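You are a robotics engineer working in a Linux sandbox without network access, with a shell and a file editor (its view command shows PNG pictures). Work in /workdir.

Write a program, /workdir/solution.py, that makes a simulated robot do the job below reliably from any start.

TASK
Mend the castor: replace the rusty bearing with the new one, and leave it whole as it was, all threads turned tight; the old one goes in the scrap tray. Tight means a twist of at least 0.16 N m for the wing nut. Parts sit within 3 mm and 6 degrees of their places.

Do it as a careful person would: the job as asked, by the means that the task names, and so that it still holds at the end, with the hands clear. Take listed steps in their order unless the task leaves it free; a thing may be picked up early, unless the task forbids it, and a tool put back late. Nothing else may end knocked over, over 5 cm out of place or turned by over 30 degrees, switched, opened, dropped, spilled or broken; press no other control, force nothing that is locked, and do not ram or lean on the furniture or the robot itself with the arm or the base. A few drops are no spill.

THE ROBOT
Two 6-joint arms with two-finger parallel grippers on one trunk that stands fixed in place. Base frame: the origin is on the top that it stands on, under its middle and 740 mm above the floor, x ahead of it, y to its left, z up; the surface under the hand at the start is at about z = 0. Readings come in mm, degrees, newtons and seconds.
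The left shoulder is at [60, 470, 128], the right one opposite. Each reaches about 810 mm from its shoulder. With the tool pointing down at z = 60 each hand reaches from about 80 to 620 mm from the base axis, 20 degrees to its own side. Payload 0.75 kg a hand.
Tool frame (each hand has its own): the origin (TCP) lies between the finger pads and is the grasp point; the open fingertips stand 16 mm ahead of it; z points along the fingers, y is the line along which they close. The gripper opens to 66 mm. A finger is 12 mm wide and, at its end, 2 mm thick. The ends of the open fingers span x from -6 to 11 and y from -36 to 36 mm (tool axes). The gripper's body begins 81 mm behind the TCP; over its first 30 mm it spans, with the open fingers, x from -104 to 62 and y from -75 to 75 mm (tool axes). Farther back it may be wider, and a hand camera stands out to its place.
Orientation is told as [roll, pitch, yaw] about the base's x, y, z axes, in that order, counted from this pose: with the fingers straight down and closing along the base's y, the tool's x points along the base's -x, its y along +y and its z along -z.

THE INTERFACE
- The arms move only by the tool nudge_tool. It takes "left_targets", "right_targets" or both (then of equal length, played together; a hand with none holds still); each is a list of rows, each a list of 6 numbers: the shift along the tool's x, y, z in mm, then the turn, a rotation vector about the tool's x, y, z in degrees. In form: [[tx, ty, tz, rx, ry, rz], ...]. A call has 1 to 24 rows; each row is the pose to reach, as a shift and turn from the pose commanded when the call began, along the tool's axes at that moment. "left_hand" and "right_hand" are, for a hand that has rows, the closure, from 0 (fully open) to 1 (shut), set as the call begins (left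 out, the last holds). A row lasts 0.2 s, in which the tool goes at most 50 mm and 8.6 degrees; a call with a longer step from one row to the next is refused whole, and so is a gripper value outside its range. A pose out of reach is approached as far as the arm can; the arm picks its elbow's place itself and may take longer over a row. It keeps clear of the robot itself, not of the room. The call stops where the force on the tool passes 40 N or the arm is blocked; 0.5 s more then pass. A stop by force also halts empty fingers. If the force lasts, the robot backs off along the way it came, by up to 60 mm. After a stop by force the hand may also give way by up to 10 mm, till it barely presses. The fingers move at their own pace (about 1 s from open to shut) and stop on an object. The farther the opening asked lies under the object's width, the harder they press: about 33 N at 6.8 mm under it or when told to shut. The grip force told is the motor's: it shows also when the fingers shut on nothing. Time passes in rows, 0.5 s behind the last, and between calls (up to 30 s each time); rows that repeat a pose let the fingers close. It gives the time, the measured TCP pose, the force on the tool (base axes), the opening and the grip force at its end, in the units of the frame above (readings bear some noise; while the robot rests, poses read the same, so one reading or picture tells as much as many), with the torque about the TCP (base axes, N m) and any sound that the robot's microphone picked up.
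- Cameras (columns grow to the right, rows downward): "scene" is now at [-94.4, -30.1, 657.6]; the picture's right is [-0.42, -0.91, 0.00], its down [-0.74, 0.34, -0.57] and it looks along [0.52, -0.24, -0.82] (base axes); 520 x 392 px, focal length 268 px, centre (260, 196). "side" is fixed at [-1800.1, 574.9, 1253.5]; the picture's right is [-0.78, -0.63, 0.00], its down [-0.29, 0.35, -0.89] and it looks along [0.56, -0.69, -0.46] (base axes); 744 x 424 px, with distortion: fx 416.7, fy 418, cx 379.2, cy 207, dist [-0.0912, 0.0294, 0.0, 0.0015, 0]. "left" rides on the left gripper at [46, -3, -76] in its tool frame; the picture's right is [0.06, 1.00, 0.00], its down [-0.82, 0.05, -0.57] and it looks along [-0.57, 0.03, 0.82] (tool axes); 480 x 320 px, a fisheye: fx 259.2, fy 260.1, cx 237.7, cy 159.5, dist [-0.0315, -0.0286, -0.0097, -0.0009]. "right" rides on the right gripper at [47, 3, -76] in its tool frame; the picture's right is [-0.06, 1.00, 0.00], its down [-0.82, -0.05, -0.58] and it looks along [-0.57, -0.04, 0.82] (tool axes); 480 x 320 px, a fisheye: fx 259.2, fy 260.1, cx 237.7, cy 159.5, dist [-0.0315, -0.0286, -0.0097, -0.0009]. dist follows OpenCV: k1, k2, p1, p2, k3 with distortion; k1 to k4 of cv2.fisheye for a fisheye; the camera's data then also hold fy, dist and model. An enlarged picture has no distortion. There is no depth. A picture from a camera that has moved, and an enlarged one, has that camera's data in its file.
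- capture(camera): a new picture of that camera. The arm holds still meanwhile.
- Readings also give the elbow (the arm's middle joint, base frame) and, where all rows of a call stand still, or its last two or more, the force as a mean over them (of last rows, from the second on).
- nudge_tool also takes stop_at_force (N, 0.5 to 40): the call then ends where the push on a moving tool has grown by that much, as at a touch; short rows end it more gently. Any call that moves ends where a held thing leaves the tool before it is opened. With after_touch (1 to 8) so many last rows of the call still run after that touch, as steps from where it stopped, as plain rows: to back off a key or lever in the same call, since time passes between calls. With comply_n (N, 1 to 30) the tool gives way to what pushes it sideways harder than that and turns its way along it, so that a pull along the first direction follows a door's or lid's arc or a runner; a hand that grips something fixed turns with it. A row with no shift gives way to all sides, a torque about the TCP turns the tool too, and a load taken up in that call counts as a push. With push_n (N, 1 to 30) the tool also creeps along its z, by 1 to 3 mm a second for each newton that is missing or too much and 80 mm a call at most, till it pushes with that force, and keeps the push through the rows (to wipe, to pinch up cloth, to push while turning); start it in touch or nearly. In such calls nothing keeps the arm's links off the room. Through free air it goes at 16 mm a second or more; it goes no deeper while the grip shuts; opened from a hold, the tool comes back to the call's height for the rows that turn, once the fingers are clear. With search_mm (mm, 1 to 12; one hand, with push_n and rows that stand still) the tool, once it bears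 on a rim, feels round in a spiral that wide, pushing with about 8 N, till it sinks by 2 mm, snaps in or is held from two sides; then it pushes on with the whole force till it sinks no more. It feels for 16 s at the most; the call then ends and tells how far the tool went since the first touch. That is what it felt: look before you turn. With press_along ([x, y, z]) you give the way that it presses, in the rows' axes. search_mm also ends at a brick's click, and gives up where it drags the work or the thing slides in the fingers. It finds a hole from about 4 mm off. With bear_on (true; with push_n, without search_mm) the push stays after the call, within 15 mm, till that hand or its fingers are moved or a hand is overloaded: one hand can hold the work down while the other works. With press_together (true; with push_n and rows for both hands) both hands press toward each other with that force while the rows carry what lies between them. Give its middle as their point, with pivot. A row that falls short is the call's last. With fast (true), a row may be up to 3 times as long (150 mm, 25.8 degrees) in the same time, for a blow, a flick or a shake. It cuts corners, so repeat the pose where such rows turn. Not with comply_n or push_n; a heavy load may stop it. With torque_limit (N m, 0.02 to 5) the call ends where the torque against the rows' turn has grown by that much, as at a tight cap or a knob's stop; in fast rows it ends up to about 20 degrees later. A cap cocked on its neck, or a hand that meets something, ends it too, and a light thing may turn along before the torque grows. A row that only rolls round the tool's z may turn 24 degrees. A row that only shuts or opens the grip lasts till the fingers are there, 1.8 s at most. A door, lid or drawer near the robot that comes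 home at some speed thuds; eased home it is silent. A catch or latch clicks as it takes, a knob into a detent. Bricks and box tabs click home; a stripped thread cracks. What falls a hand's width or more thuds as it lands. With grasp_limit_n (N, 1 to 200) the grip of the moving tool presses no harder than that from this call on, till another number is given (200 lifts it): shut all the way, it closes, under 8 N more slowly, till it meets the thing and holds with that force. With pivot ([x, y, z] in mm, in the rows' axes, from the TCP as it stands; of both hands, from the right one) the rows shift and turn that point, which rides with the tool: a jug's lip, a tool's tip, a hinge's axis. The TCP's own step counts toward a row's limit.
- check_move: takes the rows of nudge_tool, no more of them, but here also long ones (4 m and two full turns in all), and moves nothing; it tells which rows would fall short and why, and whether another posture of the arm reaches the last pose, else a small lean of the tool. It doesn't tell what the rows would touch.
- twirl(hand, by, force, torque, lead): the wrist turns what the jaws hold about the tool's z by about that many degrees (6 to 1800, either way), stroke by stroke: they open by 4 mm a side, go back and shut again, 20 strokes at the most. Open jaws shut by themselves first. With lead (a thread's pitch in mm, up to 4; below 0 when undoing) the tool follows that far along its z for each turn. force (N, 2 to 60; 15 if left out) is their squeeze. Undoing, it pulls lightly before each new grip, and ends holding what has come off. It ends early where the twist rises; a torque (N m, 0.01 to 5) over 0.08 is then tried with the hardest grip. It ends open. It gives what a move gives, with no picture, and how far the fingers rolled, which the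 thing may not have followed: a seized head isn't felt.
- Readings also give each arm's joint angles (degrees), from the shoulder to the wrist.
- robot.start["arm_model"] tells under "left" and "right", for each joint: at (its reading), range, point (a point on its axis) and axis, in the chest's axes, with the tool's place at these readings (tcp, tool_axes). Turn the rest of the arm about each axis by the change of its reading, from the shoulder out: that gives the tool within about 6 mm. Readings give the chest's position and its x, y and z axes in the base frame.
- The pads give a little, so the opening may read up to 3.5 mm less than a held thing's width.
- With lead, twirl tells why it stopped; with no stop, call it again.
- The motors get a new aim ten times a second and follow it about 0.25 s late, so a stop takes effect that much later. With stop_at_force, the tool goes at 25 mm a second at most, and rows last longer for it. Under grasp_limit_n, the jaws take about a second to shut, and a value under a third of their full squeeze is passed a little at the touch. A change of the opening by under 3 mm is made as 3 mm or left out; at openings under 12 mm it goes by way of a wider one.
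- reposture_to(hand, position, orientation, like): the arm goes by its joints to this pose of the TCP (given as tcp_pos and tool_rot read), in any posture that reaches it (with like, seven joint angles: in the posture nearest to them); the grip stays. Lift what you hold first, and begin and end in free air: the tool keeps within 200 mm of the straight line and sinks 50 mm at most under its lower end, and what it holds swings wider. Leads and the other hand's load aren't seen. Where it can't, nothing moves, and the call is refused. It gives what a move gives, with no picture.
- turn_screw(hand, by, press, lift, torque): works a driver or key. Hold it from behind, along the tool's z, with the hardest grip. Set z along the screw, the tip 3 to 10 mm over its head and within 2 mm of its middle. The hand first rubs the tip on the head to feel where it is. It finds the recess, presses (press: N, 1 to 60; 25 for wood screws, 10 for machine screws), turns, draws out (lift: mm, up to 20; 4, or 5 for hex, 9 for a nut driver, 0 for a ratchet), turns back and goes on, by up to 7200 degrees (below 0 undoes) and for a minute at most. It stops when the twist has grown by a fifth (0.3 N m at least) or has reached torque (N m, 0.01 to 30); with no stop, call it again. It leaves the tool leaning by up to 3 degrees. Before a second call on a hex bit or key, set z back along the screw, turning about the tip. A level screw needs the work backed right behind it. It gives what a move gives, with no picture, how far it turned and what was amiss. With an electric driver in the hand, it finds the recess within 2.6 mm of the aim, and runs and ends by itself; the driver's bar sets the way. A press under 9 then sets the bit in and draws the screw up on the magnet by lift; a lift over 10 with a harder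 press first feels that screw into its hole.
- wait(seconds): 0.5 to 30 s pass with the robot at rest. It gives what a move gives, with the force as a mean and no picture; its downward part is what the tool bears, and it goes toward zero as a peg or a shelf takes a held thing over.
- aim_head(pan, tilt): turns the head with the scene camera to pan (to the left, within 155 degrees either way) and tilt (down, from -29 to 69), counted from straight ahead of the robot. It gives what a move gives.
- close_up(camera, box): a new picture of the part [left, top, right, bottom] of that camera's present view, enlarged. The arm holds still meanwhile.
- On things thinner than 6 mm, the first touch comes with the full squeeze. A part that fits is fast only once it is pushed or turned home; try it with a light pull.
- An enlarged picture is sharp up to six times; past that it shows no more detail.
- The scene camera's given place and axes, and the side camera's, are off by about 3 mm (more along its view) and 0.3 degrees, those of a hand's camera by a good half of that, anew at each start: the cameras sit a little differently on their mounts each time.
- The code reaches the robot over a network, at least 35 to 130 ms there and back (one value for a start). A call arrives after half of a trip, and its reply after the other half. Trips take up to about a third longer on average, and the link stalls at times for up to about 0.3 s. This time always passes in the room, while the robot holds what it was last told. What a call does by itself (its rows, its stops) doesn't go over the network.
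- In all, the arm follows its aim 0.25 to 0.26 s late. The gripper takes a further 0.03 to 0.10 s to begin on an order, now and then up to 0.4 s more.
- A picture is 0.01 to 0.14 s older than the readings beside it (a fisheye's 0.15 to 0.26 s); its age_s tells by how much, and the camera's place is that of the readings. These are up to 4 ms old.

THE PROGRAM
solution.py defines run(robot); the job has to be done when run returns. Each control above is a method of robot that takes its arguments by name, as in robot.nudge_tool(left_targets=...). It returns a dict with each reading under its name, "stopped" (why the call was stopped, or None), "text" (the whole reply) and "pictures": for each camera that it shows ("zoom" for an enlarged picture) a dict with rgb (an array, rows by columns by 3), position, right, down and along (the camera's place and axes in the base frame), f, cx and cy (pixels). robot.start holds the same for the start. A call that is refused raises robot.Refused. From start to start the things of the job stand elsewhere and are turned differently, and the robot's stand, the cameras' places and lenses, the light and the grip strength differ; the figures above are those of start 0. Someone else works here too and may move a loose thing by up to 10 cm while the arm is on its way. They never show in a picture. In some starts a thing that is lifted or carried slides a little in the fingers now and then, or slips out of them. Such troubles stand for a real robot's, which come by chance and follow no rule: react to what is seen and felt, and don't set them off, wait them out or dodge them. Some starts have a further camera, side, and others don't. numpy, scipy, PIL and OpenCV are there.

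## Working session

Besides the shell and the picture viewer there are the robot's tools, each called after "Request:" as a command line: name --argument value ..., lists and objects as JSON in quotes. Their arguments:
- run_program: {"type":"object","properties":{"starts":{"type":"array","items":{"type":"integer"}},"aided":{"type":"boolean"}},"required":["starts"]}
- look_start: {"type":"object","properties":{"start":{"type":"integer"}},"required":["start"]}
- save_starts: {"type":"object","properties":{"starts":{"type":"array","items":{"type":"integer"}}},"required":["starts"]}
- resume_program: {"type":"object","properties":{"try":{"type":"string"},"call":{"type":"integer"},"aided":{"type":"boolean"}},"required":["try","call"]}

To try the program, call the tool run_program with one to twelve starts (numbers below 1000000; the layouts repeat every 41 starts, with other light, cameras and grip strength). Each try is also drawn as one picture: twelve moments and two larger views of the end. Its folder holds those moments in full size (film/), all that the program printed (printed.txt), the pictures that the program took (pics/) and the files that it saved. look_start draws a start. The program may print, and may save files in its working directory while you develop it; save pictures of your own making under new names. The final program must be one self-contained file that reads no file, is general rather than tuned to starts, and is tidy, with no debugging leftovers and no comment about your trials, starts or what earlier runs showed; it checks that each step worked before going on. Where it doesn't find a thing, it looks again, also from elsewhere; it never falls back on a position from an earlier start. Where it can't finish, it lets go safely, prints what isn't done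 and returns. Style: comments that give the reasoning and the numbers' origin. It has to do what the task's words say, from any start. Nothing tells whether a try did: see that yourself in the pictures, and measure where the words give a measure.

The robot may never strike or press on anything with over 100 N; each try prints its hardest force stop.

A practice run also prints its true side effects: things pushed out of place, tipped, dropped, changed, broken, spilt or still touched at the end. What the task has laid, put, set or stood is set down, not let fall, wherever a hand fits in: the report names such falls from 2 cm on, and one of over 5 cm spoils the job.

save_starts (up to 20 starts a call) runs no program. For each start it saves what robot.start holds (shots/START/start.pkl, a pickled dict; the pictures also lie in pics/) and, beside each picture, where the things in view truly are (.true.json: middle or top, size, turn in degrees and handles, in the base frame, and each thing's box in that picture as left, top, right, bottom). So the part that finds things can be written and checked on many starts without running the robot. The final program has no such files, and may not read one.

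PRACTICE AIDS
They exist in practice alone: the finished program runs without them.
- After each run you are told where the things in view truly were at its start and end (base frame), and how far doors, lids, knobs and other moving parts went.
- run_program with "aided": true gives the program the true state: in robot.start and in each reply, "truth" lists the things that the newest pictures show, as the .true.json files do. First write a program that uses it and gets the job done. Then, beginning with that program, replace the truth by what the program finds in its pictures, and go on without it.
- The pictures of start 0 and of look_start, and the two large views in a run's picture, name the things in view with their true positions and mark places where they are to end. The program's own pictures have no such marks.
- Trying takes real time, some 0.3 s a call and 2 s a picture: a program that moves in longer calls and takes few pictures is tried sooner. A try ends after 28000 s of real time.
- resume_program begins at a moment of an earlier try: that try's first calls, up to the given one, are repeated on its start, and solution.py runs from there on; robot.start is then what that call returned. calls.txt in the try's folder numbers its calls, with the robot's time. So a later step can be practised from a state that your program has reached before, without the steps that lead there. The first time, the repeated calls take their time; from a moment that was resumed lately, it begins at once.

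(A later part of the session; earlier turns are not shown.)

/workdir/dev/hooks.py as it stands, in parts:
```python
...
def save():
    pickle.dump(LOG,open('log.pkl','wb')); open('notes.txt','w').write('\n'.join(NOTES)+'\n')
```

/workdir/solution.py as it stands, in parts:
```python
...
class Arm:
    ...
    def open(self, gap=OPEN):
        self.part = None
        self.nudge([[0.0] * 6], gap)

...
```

Request:
run_program --starts '[410,411,412,413,414,415,416,417,418,419,420,421]'

```text
start 410: the program ran to its end; ended at 1202 s after 734 calls; force stops 0; side effects: none; picture: runs/093_start410/film.png
truly, at the start (base frame, mm): new bearing middle [234.0, -193.0, 5.0], turned 34.0 degrees; top race middle [300.0, -30.0, 141.0], turned -90.0 degrees; dust cover middle [300.0, -30.0, 151.0], turned -90.0 degrees; steel sleeve middle [300.0, -30.0, 172.0], turned -90.0 degrees; red bumper middle [300.0, -30.0, 168.0], turned -90.0 degrees; thick washer middle [300.0, -30.0, 190.0], turned -90.0 degrees; wing nut middle [300.0, -30.0, 206.0], turned -90.0 degrees; rusty bearing middle [300.0, -30.0, 133.0], turned -90.0 degrees; castor scrap top [280.0, -330.0, 4.0], turned -90.0 degrees; figure nine tile middle [270.0, 485.0, 29.0], turned -90.0 degrees; figure one tile middle [355.0, 485.0, 29.0], turned -90.0 degrees; letter o tile middle [270.0, 415.0, 29.0], turned -90.0 degrees; letter i tile middle [270.0, 555.0, 29.0], turned -90.0 degrees; leaflet middle [519.0, -350.0, 133.0], turned -82.0 degrees; letter y tile middle [185.0, 485.0, 29.0], turned -90.0 degrees; tile stand middle [270.0, 485.0, 8.0], turned -90.0 degrees
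truly, at the end (base frame, mm): new bearing middle [300.0, -29.0, 133.0], turned 43.0 degrees; top race middle [300.0, -30.0, 141.0], turned -83.0 degrees; dust cover middle [300.0, -29.0, 151.0], turned -87.0 degrees; red bumper middle [300.0, -29.0, 168.0], turned -76.0 degrees; thick washer middle [300.0, -30.0, 190.0], turned -50.0 degrees; wing nut middle [300.0, -30.0, 206.0], turned 59.0 degrees; rusty bearing middle [283.0, -330.0, 9.0], turned -13.0 degrees; castor scrap top [285.0, -331.0, 4.0], turned -90.0 degrees; letter o tile middle [270.0, 415.0, 29.0], turned -90.0 degrees; rupee tile middle [185.0, 415.0, 29.0], turned -90.0 degrees; figure nine tile middle [270.0, 485.0, 29.0], turned -90.0 degrees; letter y tile middle [185.0, 485.0, 29.0], turned -90.0 degrees; scrap tray middle [285.0, -331.0, 14.0], turned -90.0 degrees; tile stand middle [270.0, 485.0, 8.0], turned -90.0 degrees; figure one tile middle [355.0, 485.0, 29.0], turned -90.0 degrees; letter i tile middle [270.0, 555.0, 29.0], turned -90.0 degrees
Putting the thick washer aside: the thick washer has left the fingers
Putting the red bumper aside: the red bumper has left the fingers
Putting the thick washer on the castor: the thick washer has moved
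The castor is mended, and the rusty bearing lies in the scrap tray.

start 411: the program ran to its end; ended at 1142 s after 711 calls; force stops 0; side effects: none; picture: runs/093_start411/film.png
truly, at the start (base frame, mm): new bearing middle [126.0, -77.0, 5.0], turned 18.0 degrees; top race middle [350.0, 70.0, 141.0], turned -90.0 degrees; dust cover middle [350.0, 70.0, 151.0], turned -90.0 degrees; steel sleeve middle [350.0, 70.0, 172.0], turned -90.0 degrees; red bumper middle [350.0, 70.0, 168.0], turned -90.0 degrees; thick washer middle [350.0, 70.0, 190.0], turned -90.0 degrees; wing nut middle [350.0, 70.0, 206.0], turned -90.0 degrees; rusty bearing middle [350.0, 70.0, 133.0], turned -90.0 degrees; castor scrap top [330.0, -230.0, 4.0], turned -90.0 degrees; letter o tile middle [320.0, 515.0, 29.0], turned -90.0 degrees; rupee tile middle [235.0, 515.0, 29.0], turned -90.0 degrees; figure nine tile middle [320.0, 585.0, 29.0], turned -90.0 degrees; letter y tile middle [235.0, 585.0, 29.0], turned -90.0 degrees; figure one tile middle [405.0, 585.0, 29.0], turned -90.0 degrees; tile stand middle [320.0, 585.0, 8.0], turned -90.0 degrees; letter i tile middle [320.0, 655.0, 29.0], turned -90.0 degrees
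truly, at the end (base frame, mm): new bearing middle [350.0, 69.0, 133.0], turned 30.0 degrees; top race middle [350.0, 70.0, 141.0], turned -93.0 degrees; dust cover middle [350.0, 70.0, 151.0], turned -87.0 degrees; steel sleeve middle [350.0, 71.0, 172.0], turned -78.0 degrees; red bumper middle [350.0, 71.0, 168.0], turned -91.0 degrees; thick washer middle [349.0, 70.0, 190.0], turned -89.0 degrees; wing nut middle [350.0, 70.0, 206.0], turned 121.0 degrees; rusty bearing middle [324.0, -229.0, 9.0], turned 146.0 degrees; castor scrap top [325.0, -229.0, 4.0], turned -90.0 degrees; rupee tile middle [235.0, 515.0, 29.0], turned -90.0 degrees; letter o tile middle [320.0, 515.0, 29.0], turned -90.0 degrees; scrap tray middle [325.0, -229.0, 14.0], turned -90.0 degrees; letter y tile middle [235.0, 585.0, 29.0], turned -90.0 degrees; figure nine tile middle [320.0, 585.0, 29.0], turned -90.0 degrees; tile stand middle [320.0, 585.0, 8.0], turned -90.0 degrees; figure one tile middle [405.0, 585.0, 29.0], turned -90.0 degrees
The castor is mended, and the rusty bearing lies in the scrap tray.

start 412: the program ran to its end; ended at 1416 s after 867 calls; force stops 0; side effects: none; picture: runs/093_start412/film.png
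truly, at the start (base frame, mm): new bearing middle [378.0, -104.0, 5.0], turned 12.0 degrees; top race middle [350.0, 70.0, 141.0], turned -90.0 degrees; dust cover middle [350.0, 70.0, 151.0], turned -90.0 degrees; red bumper middle [350.0, 70.0, 168.0], turned -90.0 degrees; thick washer middle [350.0, 70.0, 190.0], turned -90.0 degrees; wing nut middle [350.0, 70.0, 206.0], turned -90.0 degrees; rusty bearing middle [350.0, 70.0, 133.0], turned -90.0 degrees; castor scrap top [232.0, -83.0, 4.0], turned 68.0 degrees; valve ball middle [410.0, -650.0, 44.0], turned -90.0 degrees; green pump head middle [277.0, -660.0, 14.0], turned -90.0 degrees; pump spring middle [410.0, -705.0, 34.0], turned -90.0 degrees; screw collar middle [290.0, -745.0, 14.0], turned -90.0 degrees; draining block middle [410.0, -735.0, 20.0], turned -90.0 degrees; pump plunger middle [410.0, -760.0, 41.0], turned -90.0 degrees; scrap tray middle [232.0, -83.0, 14.0], turned 68.0 degrees
truly, at the end (base frame, mm): new bearing middle [350.0, 69.0, 133.0], turned 110.0 degrees; top race middle [351.0, 70.0, 141.0], turned -92.0 degrees; dust cover middle [349.0, 70.0, 151.0], turned -74.0 degrees; steel sleeve middle [350.0, 70.0, 172.0], turned 145.0 degrees; red bumper middle [351.0, 70.0, 168.0], turned -99.0 degrees; thick washer middle [350.0, 71.0, 190.0], turned -90.0 degrees; wing nut middle [350.0, 70.0, 206.0], turned -58.0 degrees; rusty bearing middle [235.0, -84.0, 9.0], turned 160.0 degrees; castor scrap top [238.0, -86.0, 4.0], turned 68.0 degrees; rupee tile middle [235.0, 515.0, 29.0], turned -90.0 degrees; letter o tile middle [320.0, 515.0, 29.0], turned -90.0 degrees; letter y tile middle [235.0, 585.0, 29.0], turned -90.0 degrees; figure nine tile middle [320.0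, 585.0, 29.0], turned -90.0 degrees; tile stand middle [320.0, 585.0, 8.0], turned -90.0 degrees; figure one tile middle [405.0, 585.0, 29.0], turned -90.0 degrees; letter p tile middle [235.0, 655.0, 29.0], turned -90.0 degrees
Putting the wing nut aside: the wing nut has left the fingers
Putting the thick washer aside: the thick washer has left the fingers
Putting the new bearing on the castor: the new bearing has turned in the fingers
Putting the steel sleeve on the castor: the steel sleeve has left the fingers
Putting the steel sleeve on the castor: the steel sleeve has moved
Putting the steel sleeve on the castor: the steel sleeve has moved
Putting the steel sleeve on the castor: the steel sleeve isn't where it lay
The castor is mended, and the rusty bearing lies in the scrap tray.

start 413: the program ran to its end; ended at 1210 s after 737 calls; force stops 0; side effects: none; picture: runs/093_start413/film.png
truly, at the start (base frame, mm): new bearing middle [170.0, -10.0, 5.0], turned 173.0 degrees; top race middle [350.0, 70.0, 141.0], turned -90.0 degrees; dust cover middle [350.0, 70.0, 151.0], turned -90.0 degrees; steel sleeve middle [350.0, 70.0, 172.0], turned -90.0 degrees; red bumper middle [350.0, 70.0, 168.0], turned -90.0 degrees; thick washer middle [350.0, 70.0, 190.0], turned -90.0 degrees; wing nut middle [350.0, 70.0, 206.0], turned -90.0 degrees; rusty bearing middle [350.0, 70.0, 133.0], turned -90.0 degrees; castor scrap top [293.0, -207.0, 4.0], turned 140.0 degrees; letter o tile middle [320.0, 515.0, 29.0], turned -90.0 degrees; rupee tile middle [235.0, 515.0, 29.0], turned -90.0 degrees; figure nine tile middle [320.0, 585.0, 29.0], turned -90.0 degrees; letter y tile middle [235.0, 585.0, 29.0], turned -90.0 degrees;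 figure one tile middle [405.0, 585.0, 29.0], turned -90.0 degrees; tile stand middle [320.0, 585.0, 8.0], turned -90.0 degrees; letter i tile middle [320.0, 655.0, 29.0], turned -90.0 degrees
truly, at the end (base frame, mm): new bearing middle [350.0, 69.0, 133.0], turned -158.0 degrees; top race middle [350.0, 71.0, 141.0], turned -96.0 degrees; dust cover middle [350.0, 71.0, 151.0], turned -106.0 degrees; steel sleeve middle [349.0, 70.0, 172.0], turned -76.0 degrees; red bumper middle [349.0, 71.0, 168.0], turned -94.0 degrees; thick washer middle [350.0, 70.0, 190.0], turned -89.0 degrees; wing nut middle [350.0, 70.0, 206.0], turned 126.0 degrees; rusty bearing middle [295.0, -203.0, 9.0], turned 98.0 degrees; castor scrap top [295.0, -209.0, 4.0], turned 140.0 degrees; rupee tile middle [235.0, 515.0, 29.0], turned -90.0 degrees; letter o tile middle [320.0, 515.0, 29.0], turned -90.0 degrees; letter y tile middle [235.0, 585.0, 29.0], turned -90.0 degrees; scrap tray middle [295.0, -209.0, 14.0], turned 140.0 degrees; figure nine tile middle [320.0, 585.0, 29.0], turned -90.0 degrees; tile stand middle [320.0, 585.0, 8.0], turned -90.0 degrees; figure one tile middle [405.0, 585.0, 29.0], turned -90.0 degrees
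Putting the steel sleeve aside: the steel sleeve has left the fingers
The castor is mended, and the rusty bearing lies in the scrap tray.

start 414: the program ran to its end; ended at 1122 s after 704 calls; force stops 0; side effects: none; picture: runs/093_start414/film.png
truly, at the start (base frame, mm): new bearing middle [242.0, -70.0, 5.0], turned 57.0 degrees; top race middle [400.0, 70.0, 141.0], turned -90.0 degrees; dust cover middle [400.0, 70.0, 151.0], turned -90.0 degrees; steel sleeve middle [400.0, 70.0, 172.0], turned -90.0 degrees; red bumper middle [400.0, 70.0, 168.0], turned -90.0 degrees; thick washer middle [400.0, 70.0, 190.0], turned -90.0 degrees; wing nut middle [400.0, 70.0, 206.0], turned -90.0 degrees; rusty bearing middle [400.0, 70.0, 133.0], turned -90.0 degrees; castor scrap top [380.0, -230.0, 4.0], turned -90.0 degrees; green pump head middle [327.0, -660.0, 14.0], turned -90.0 degrees; valve ball middle [460.0, -650.0, 44.0], turned -90.0 degrees; scrap tray middle [380.0, -230.0, 14.0], turned -90.0 degrees; pump spring middle [460.0, -705.0, 34.0], turned -90.0 degrees; screw collar middle [340.0, -745.0, 14.0], turned -90.0 degrees; leaflet middle [601.0, -261.0, 133.0], turned -100.0 degrees; draining block middle [460.0, -735.0, 20.0], turned -90.0 degrees
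truly, at the end (base frame, mm): new bearing middle [400.0, 70.0, 133.0], turned 85.0 degrees; top race middle [400.0, 71.0, 141.0], turned -91.0 degrees; dust cover middle [399.0, 70.0, 151.0], turned -91.0 degrees; steel sleeve middle [400.0, 70.0, 172.0], turned -86.0 degrees; red bumper middle [400.0, 71.0, 168.0], turned -90.0 degrees; thick washer middle [400.0, 71.0, 190.0], turned -82.0 degrees; wing nut middle [400.0, 70.0, 206.0], turned -47.0 degrees; rusty bearing middle [386.0, -230.0, 9.0], turned -176.0 degrees; castor scrap top [386.0, -231.0, 4.0], turned -90.0 degrees; rupee tile middle [285.0, 515.0, 29.0], turned -90.0 degrees; letter o tile middle [370.0, 515.0, 29.0], turned -90.0 degrees; letter y tile middle [285.0, 585.0, 29.0], turned -90.0 degrees; scrap tray middle [386.0, -231.0, 14.0], turned -90.0 degrees; figure nine tile middle [370.0, 585.0, 29.0], turned -90.0 degrees; tile stand middle [370.0, 585.0, 8.0], turned -90.0 degrees; letter p tile middle [285.0, 655.0, 29.0], turned -90.0 degrees
Putting the wing nut aside: the fingers are 28 mm apart on the wing nut
The castor is mended, and the rusty bearing lies in the scrap tray.

start 415: the program ran to its end; ended at 1148 s after 712 calls; force stops 0; side effects: none; picture: runs/093_start415/film.png
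truly, at the start (base frame, mm): new bearing middle [301.0, -219.0, 5.0], turned 149.0 degrees; top race middle [300.0, -30.0, 141.0], turned -90.0 degrees; dust cover middle [300.0, -30.0, 151.0], turned -90.0 degrees; red bumper middle [300.0, -30.0, 168.0], turned -90.0 degrees; thick washer middle [300.0, -30.0, 190.0], turned -90.0 degrees; wing nut middle [300.0, -30.0, 206.0], turned -90.0 degrees; rusty bearing middle [300.0, -30.0, 133.0], turned -90.0 degrees; castor scrap top [128.0, -183.0, 4.0], turned -123.0 degrees; figure nine tile middle [270.0, 485.0, 29.0], turned -90.0 degrees; figure one tile middle [355.0, 485.0, 29.0], turned -90.0 degrees; letter o tile middle [270.0, 415.0, 29.0], turned -90.0 degrees; letter i tile middle [270.0, 555.0, 29.0], turned -90.0 degrees; letter y tile middle [185.0, 485.0, 29.0], turned -90.0 degrees; tile stand middle [270.0, 485.0, 8.0], turned -90.0 degrees; rupee tile middle [185.0, 415.0, 29.0], turned -90.0 degrees; letter p tile middle [185.0, 555.0, 29.0], turned -90.0 degrees
truly, at the end (base frame, mm): new bearing middle [300.0, -30.0, 133.0], turned 169.0 degrees; top race middle [300.0, -31.0, 141.0], turned -93.0 degrees; dust cover middle [299.0, -30.0, 151.0], turned -93.0 degrees; steel sleeve middle [299.0, -30.0, 172.0], turned -93.0 degrees; red bumper middle [299.0, -31.0, 168.0], turned -99.0 degrees; thick washer middle [299.0, -30.0, 190.0], turned -80.0 degrees; wing nut middle [300.0, -30.0, 206.0], turned 64.0 degrees; rusty bearing middle [122.0, -185.0, 9.0], turned -48.0 degrees; castor scrap top [128.0, -183.0, 4.0], turned -123.0 degrees; letter o tile middle [270.0, 415.0, 29.0], turned -90.0 degrees; rupee tile middle [185.0, 415.0, 29.0], turned -90.0 degrees; figure nine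 tile middle [270.0, 485.0, 29.0], turned -90.0 degrees; letter y tile middle [185.0, 485.0, 29.0], turned -90.0 degrees; figure one tile middle [355.0, 485.0, 29.0], turned -90.0 degrees; tile stand middle [270.0, 485.0, 8.0], turned -90.0 degrees; letter i tile middle [270.0, 555.0, 29.0], turned -90.0 degrees
The castor is mended, and the rusty bearing lies in the scrap tray.

start 416: the program ran to its end; ended at 1125 s after 687 calls; force stops 0; side effects: none; picture: runs/093_start416/film.png
truly, at the start (base frame, mm): new bearing middle [217.0, 66.0, 5.0], turned 87.0 degrees; top race middle [350.0, 70.0, 141.0], turned -90.0 degrees; dust cover middle [350.0, 70.0, 151.0], turned -90.0 degrees; red bumper middle [350.0, 70.0, 168.0], turned -90.0 degrees; thick washer middle [350.0, 70.0, 190.0], turned -90.0 degrees; wing nut middle [350.0, 70.0, 206.0], turned -90.0 degrees; rusty bearing middle [350.0, 70.0, 133.0], turned -90.0 degrees; castor scrap top [198.0, -42.0, 4.0], turned 97.0 degrees; green pump head middle [277.0, -660.0, 14.0], turned -90.0 degrees; pump spring middle [410.0, -705.0, 34.0], turned -90.0 degrees; leaflet middle [530.0, -251.0, 133.0], turned -110.0 degrees; screw collar middle [290.0, -745.0, 14.0], turned -90.0 degrees; draining block middle [410.0, -735.0, 20.0], turned -90.0 degrees; pump plunger middle [410.0, -760.0, 41.0], turned -90.0 degrees
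truly, at the end (base frame, mm): new bearing middle [350.0, 70.0, 133.0], turned 146.0 degrees; dust cover middle [350.0, 71.0, 151.0], turned -95.0 degrees; red bumper middle [350.0, 70.0, 168.0], turned -95.0 degrees; thick washer middle [349.0, 70.0, 190.0], turned -87.0 degrees; wing nut middle [350.0, 70.0, 206.0], turned -51.0 degrees; rusty bearing middle [198.0, -43.0, 9.0], turned -174.0 degrees; castor scrap top [192.0, -44.0, 4.0], turned 97.0 degrees; rupee tile middle [235.0, 515.0, 29.0], turned -90.0 degrees; letter o tile middle [320.0, 515.0, 29.0], turned -90.0 degrees; letter y tile middle [235.0, 585.0, 29.0], turned -90.0 degrees; figure nine tile middle [320.0, 585.0, 29.0], turned -90.0 degrees; tile stand middle [320.0, 585.0, 8.0], turned -90.0 degrees; leaflet middle [530.0, -251.0, 133.0], turned -110.0 degrees; figure one tile middle [405.0, 585.0, 29.0], turned -90.0 degrees; letter p tile middle [235.0, 655.0, 29.0], turned -90.0 degrees; letter i tile middle [320.0, 655.0, 29.0], turned -90.0 degrees
Putting the new bearing on the castor: the new bearing has turned in the fingers
The castor is mended, and the rusty bearing lies in the scrap tray.

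start 417: the program ran to its end; ended at 1068 s after 653 calls; force stops 0; side effects: none; picture: runs/093_start417/film.png
truly, at the start (base frame, mm): new bearing middle [295.0, -99.0, 5.0], turned 19.0 degrees; top race middle [350.0, 70.0, 141.0], turned -90.0 degrees; dust cover middle [350.0, 70.0, 151.0], turned -90.0 degrees; red bumper middle [350.0, 70.0, 168.0], turned -90.0 degrees; thick washer middle [350.0, 70.0, 190.0], turned -90.0 degrees; wing nut middle [350.0, 70.0, 206.0], turned -90.0 degrees; rusty bearing middle [350.0, 70.0, 133.0], turned -90.0 degrees; castor scrap top [330.0, -230.0, 4.0], turned -90.0 degrees; valve ball middle [410.0, -650.0, 44.0], turned -90.0 degrees; green pump head middle [277.0, -660.0, 14.0], turned -90.0 degrees; pump spring middle [410.0, -705.0, 34.0], turned -90.0 degrees; scrap tray middle [330.0, -230.0, 14.0], turned -90.0 degrees; screw collar middle [290.0, -745.0, 14.0], turned -90.0 degrees; draining block middle [410.0, -735.0, 20.0], turned -90.0 degrees; pump plunger middle [410.0, -760.0, 41.0], turned -90.0 degrees
truly, at the end (base frame, mm): new bearing middle [350.0, 70.0, 133.0], turned 47.0 degrees; top race middle [350.0, 70.0, 141.0], turned -90.0 degrees; dust cover middle [349.0, 71.0, 151.0], turned -89.0 degrees; red bumper middle [350.0, 71.0, 168.0], turned -91.0 degrees; thick washer middle [350.0, 71.0, 190.0], turned -93.0 degrees; wing nut middle [350.0, 70.0, 206.0], turned -56.0 degrees; rusty bearing middle [319.0, -225.0, 9.0], turned -179.0 degrees; castor scrap top [323.0, -229.0, 4.0], turned -90.0 degrees; rupee tile middle [235.0, 515.0, 29.0], turned -90.0 degrees; letter o tile middle [320.0, 515.0, 29.0], turned -90.0 degrees; letter y tile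 middle [235.0, 585.0, 29.0], turned -90.0 degrees; figure nine tile middle [320.0, 585.0, 29.0], turned -90.0 degrees; scrap tray middle [323.0, -229.0, 14.0], turned -90.0 degrees; tile stand middle [320.0, 585.0, 8.0], turned -90.0 degrees; figure one tile middle [405.0, 585.0, 29.0], turned -90.0 degrees; letter p tile middle [235.0, 655.0, 29.0], turned -90.0 degrees
The castor is mended, and the rusty bearing lies in the scrap tray.

start 418: the program ran to its end; ended at 1061 s after 652 calls; force stops 0; side effects: none; picture: runs/093_start418/film.png
truly, at the start (base frame, mm): new bearing middle [231.0, 91.0, 5.0], turned -177.0 degrees; top race middle [350.0, 70.0, 141.0], turned -90.0 degrees; dust cover middle [350.0, 70.0, 151.0], turned -90.0 degrees; red bumper middle [350.0, 70.0, 168.0], turned -90.0 degrees; thick washer middle [350.0, 70.0, 190.0], turned -90.0 degrees; wing nut middle [350.0, 70.0, 206.0], turned -90.0 degrees; rusty bearing middle [350.0, 70.0, 133.0], turned -90.0 degrees; castor scrap top [330.0, -230.0, 4.0], turned -90.0 degrees; valve ball middle [410.0, -650.0, 44.0], turned -90.0 degrees; green pump head middle [277.0, -660.0, 14.0], turned -90.0 degrees; leaflet middle [551.0, -301.0, 133.0], turned -101.0 degrees; pump spring middle [410.0, -705.0, 34.0], turned -90.0 degrees; scrap tray middle [330.0, -230.0, 14.0], turned -90.0 degrees; screw collar middle [290.0, -745.0, 14.0], turned -90.0 degrees; draining block middle [410.0, -735.0, 20.0], turned -90.0 degrees; pump plunger middle [410.0, -760.0, 41.0], turned -90.0 degrees
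truly, at the end (base frame, mm): new bearing middle [350.0, 69.0, 133.0], turned -148.0 degrees; top race middle [350.0, 70.0, 141.0], turned -91.0 degrees; dust cover middle [349.0, 71.0, 151.0], turned -90.0 degrees; red bumper middle [351.0, 71.0, 168.0], turned -90.0 degrees; thick washer middle [350.0, 71.0, 190.0], turned -95.0 degrees; wing nut middle [350.0, 70.0, 206.0], turned 119.0 degrees; rusty bearing middle [325.0, -215.0, 9.0], turned -124.0 degrees; castor scrap top [324.0, -231.0, 4.0], turned -90.0 degrees; rupee tile middle [235.0, 515.0, 29.0], turned -90.0 degrees; letter o tile middle [320.0, 515.0, 29.0], turned -90.0 degrees; letter y tile middle [235.0, 585.0, 29.0], turned -90.0 degrees; scrap tray middle [324.0, -231.0, 14.0], turned -90.0 degrees; figure nine tile middle [320.0, 585.0, 29.0], turned -90.0 degrees; tile stand middle [320.0, 585.0, 8.0], turned -90.0 degrees; figure one tile middle [405.0, 585.0, 29.0], turned -90.0 degrees; leaflet middle [551.0, -301.0, 133.0], turned -101.0 degrees
Putting the rusty bearing in the scrap tray: the rusty bearing has moved
Putting the new bearing on the castor: the new bearing has moved
The castor is mended, and the rusty bearing lies in the scrap tray.

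start 419: the program ran to its end; ended at 1142 s after 699 calls; force stops 0; side effects: none; picture: runs/093_start419/film.png
truly, at the start (base frame, mm): new bearing middle [246.0, 31.0, 5.0], turned 128.0 degrees; top race middle [400.0, 70.0, 141.0], turned -90.0 degrees; dust cover middle [400.0, 70.0, 151.0], turned -90.0 degrees; red bumper middle [400.0, 70.0, 168.0], turned -90.0 degrees; thick washer middle [400.0, 70.0, 190.0], turned -90.0 degrees; wing nut middle [400.0, 70.0, 206.0], turned -90.0 degrees; rusty bearing middle [400.0, 70.0, 133.0], turned -90.0 degrees; castor scrap top [287.0, -211.0, 4.0], turned 179.0 degrees; rupee tile middle [285.0, 515.0, 29.0], turned -90.0 degrees; letter o tile middle [370.0, 515.0, 29.0], turned -90.0 degrees; letter y tile middle [285.0, 585.0, 29.0], turned -90.0 degrees; figure nine tile middle [370.0, 585.0, 29.0], turned -90.0 degrees; tile stand middle [370.0, 585.0, 8.0], turned -90.0 degrees; letter p tile middle [285.0, 655.0, 29.0], turned -90.0 degrees; figure one tile middle [455.0, 585.0, 29.0], turned -90.0 degrees; letter i tile middle [370.0, 655.0, 29.0], turned -90.0 degrees
truly, at the end (base frame, mm): new bearing middle [400.0, 70.0, 133.0], turned 144.0 degrees; top race middle [400.0, 69.0, 141.0], turned -93.0 degrees; dust cover middle [400.0, 70.0, 151.0], turned -72.0 degrees; red bumper middle [400.0, 70.0, 168.0], turned -91.0 degrees; thick washer middle [400.0, 70.0, 190.0], turned -88.0 degrees; wing nut middle [400.0, 70.0, 206.0], turned 127.0 degrees; rusty bearing middle [286.0, -208.0, 9.0], turned 64.0 degrees; castor scrap top [287.0, -211.0, 4.0], turned 179.0 degrees; rupee tile middle [285.0, 515.0, 29.0], turned -90.0 degrees; letter o tile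 middle [370.0, 515.0, 29.0], turned -90.0 degrees; letter y tile middle [285.0, 585.0, 29.0], turned -90.0 degrees; scrap tray middle [287.0, -211.0, 14.0], turned 179.0 degrees; figure nine tile middle [370.0, 585.0, 29.0], turned -90.0 degrees; tile stand middle [370.0, 585.0, 8.0], turned -90.0 degrees; letter p tile middle [285.0, 655.0, 29.0], turned -90.0 degrees; figure one tile middle [455.0, 585.0, 29.0], turned -90.0 degrees
The castor is mended, and the rusty bearing lies in the scrap tray.

start 420: the program ran to its end; ended at 1188 s after 728 calls; force stops 0; side effects: none; picture: runs/093_start420/film.png
truly, at the start (base frame, mm): new bearing middle [243.0, 62.0, 5.0], turned -71.0 degrees; top race middle [350.0, 70.0, 141.0], turned -90.0 degrees; dust cover middle [350.0, 70.0, 151.0], turned -90.0 degrees; steel sleeve middle [350.0, 70.0, 172.0], turned -90.0 degrees; red bumper middle [350.0, 70.0, 168.0], turned -90.0 degrees; thick washer middle [350.0, 70.0, 190.0], turned -90.0 degrees; wing nut middle [350.0, 70.0, 206.0], turned -90.0 degrees; rusty bearing middle [350.0, 70.0, 133.0], turned -90.0 degrees; castor scrap top [311.0, -158.0, 4.0], turned 107.0 degrees; letter o tile middle [320.0, 515.0, 29.0], turned -90.0 degrees; rupee tile middle [235.0, 515.0, 29.0], turned -90.0 degrees; figure nine tile middle [320.0, 585.0, 29.0], turned -90.0 degrees; letter y tile middle [235.0, 585.0, 29.0], turned -90.0 degrees; figure one tile middle [405.0, 585.0, 29.0], turned -90.0 degrees; tile stand middle [320.0, 585.0, 8.0], turned -90.0 degrees; letter i tile middle [320.0, 655.0, 29.0], turned -90.0 degrees
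truly, at the end (base frame, mm): new bearing middle [350.0, 70.0, 133.0], turned -73.0 degrees; top race middle [350.0, 71.0, 141.0], turned -92.0 degrees; dust cover middle [349.0, 70.0, 151.0], turned -83.0 degrees; steel sleeve middle [350.0, 70.0, 172.0], turned -83.0 degrees; red bumper middle [350.0, 71.0, 168.0], turned -90.0 degrees; thick washer middle [350.0, 71.0, 190.0], turned -81.0 degrees; wing nut middle [350.0, 70.0, 206.0], turned -58.0 degrees; rusty bearing middle [314.0, -162.0, 9.0], turned 153.0 degrees; castor scrap top [313.0, -159.0, 4.0], turned 106.0 degrees; rupee tile middle [235.0, 515.0, 29.0], turned -90.0 degrees; letter o tile middle [320.0, 515.0, 29.0], turned -90.0 degrees; letter y tile middle [235.0, 585.0, 29.0], turned -90.0 degrees; figure nine tile middle [320.0, 585.0, 29.0], turned -90.0 degrees; tile stand middle [320.0, 585.0, 8.0], turned -90.0 degrees; scrap tray middle [313.0, -159.0, 14.0], turned 106.0 degrees; figure one tile middle [405.0, 585.0, 29.0], turned -90.0 degrees
Putting the wing nut aside: stopped in row 1 (left hand): the held thing left the tool; the commanded pose is now the measured one
Putting the wing nut aside: the wing nut has left the fingers
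The castor is mended, and the rusty bearing lies in the scrap tray.

start 421: the program ran to its end; ended at 1347 s after 812 calls; force stops 0; side effects: none; picture: runs/093_start421/film.png
truly, at the start (base frame, mm): new bearing middle [191.0, -237.0, 5.0], turned 100.0 degrees; top race middle [350.0, 20.0, 141.0], turned -90.0 degrees; dust cover middle [350.0, 20.0, 151.0], turned -90.0 degrees; steel sleeve middle [350.0, 20.0, 172.0], turned -90.0 degrees; red bumper middle [350.0, 20.0, 168.0], turned -90.0 degrees; thick washer middle [350.0, 20.0, 190.0], turned -90.0 degrees; wing nut middle [350.0, 20.0, 206.0], turned -90.0 degrees; rusty bearing middle [350.0, 20.0, 133.0], turned -90.0 degrees; castor scrap top [315.0, -187.0, 4.0], turned -175.0 degrees; letter o tile middle [320.0, 465.0, 29.0], turned -90.0 degrees; rupee tile middle [235.0, 465.0, 29.0], turned -90.0 degrees; figure nine tile middle [320.0, 535.0, 29.0], turned -90.0 degrees; letter y tile middle [235.0, 535.0, 29.0], turned -90.0 degrees; figure one tile middle [405.0, 535.0, 29.0], turned -90.0 degrees; letter i tile middle [320.0, 605.0, 29.0], turned -90.0 degrees; tile stand middle [320.0, 535.0, 8.0], turned -90.0 degrees
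truly, at the end (base frame, mm): new bearing middle [351.0, 19.0, 133.0], turned 135.0 degrees; top race middle [350.0, 20.0, 141.0], turned -71.0 degrees; dust cover middle [350.0, 21.0, 151.0], turned -91.0 degrees; steel sleeve middle [350.0, 21.0, 172.0], turned -91.0 degrees; red bumper middle [350.0, 21.0, 168.0], turned -105.0 degrees; thick washer middle [350.0, 20.0, 190.0], turned -95.0 degrees; wing nut middle [350.0, 20.0, 206.0], turned 120.0 degrees; rusty bearing middle [318.0, -186.0, 9.0], turned 128.0 degrees; castor scrap top [315.0, -187.0, 4.0], turned -175.0 degrees; rupee tile middle [235.0, 465.0, 29.0], turned -90.0 degrees; letter o tile middle [320.0, 465.0, 29.0], turned -90.0 degrees; letter y tile middle [235.0, 535.0, 29.0], turned -90.0 degrees; figure nine tile middle [320.0, 535.0, 29.0], turned -90.0 degrees; tile stand middle [320.0, 535.0, 8.0], turned -90.0 degrees; letter p tile middle [235.0, 605.0, 29.0], turned -90.0 degrees; figure one tile middle [405.0, 535.0, 29.0], turned -90.0 degrees
Putting the red bumper aside: the red bumper has left the fingers
Putting the red bumper aside: the fingers are 12 mm apart on the red bumper
Putting the red bumper aside: the red bumper has left the fingers
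Putting the new bearing on the castor: the new bearing isn't under the hand
The castor is mended, and the rusty bearing lies in the scrap tray.
```

```bash
cd /workdir; md5sum solution.py runs/093_start421/solution.py; grep -l -E "left the fingers|left the tool" runs/089_start*/printed.txt runs/093_start*/printed.txt | wc -l; grep -L "The castor is mended" runs/089_start*/printed.txt runs/093_start*/printed.txt | wc -l; python - <<'E'
from PIL import Image, ImageDraw
import glob
ims=[]
for s in range(410,422):
    f=sorted(glob.glob(f'/workdir/runs/093_start{s}/film/*.png'))[-1]
    im=Image.open(f).convert('RGB').crop((54,0,586,400)); ImageDraw.Draw(im).text((4,4),str(s),fill='yellow'); ims.append(im)
w,h=ims[0].size
M=Image.new('RGB',(4*w,3*h))
for i,im in enumerate(ims): M.paste(im,(i%4*w,i//4*h))
M.save('/tmp/ends2.png')
E
```

```text
79d703cca22c0bff9e57c5573783f528  solution.py
79d703cca22c0bff9e57c5573783f528  runs/093_start421/solution.py
10
0
```

View /tmp/ends2.png

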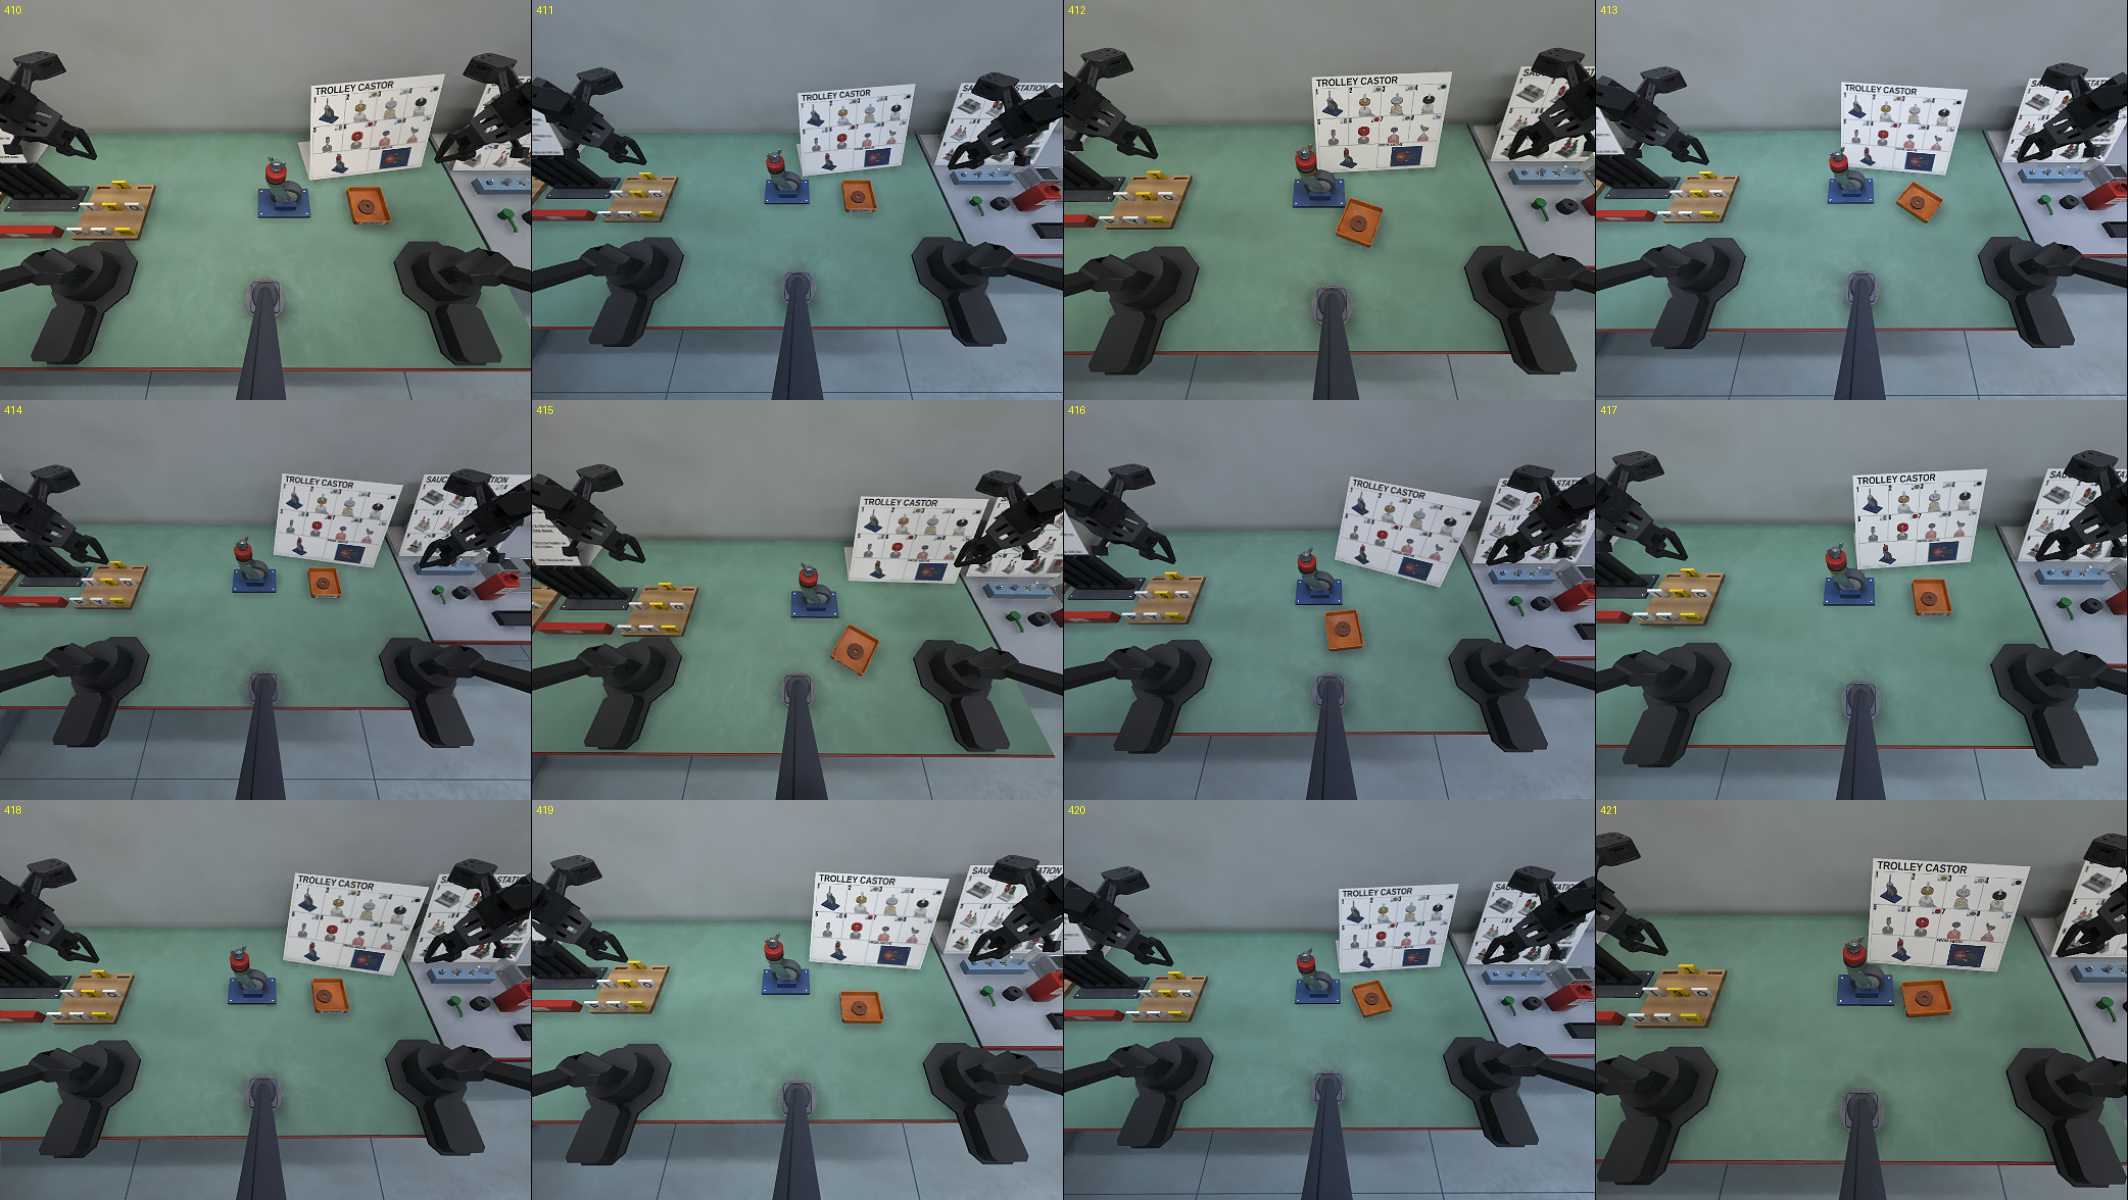

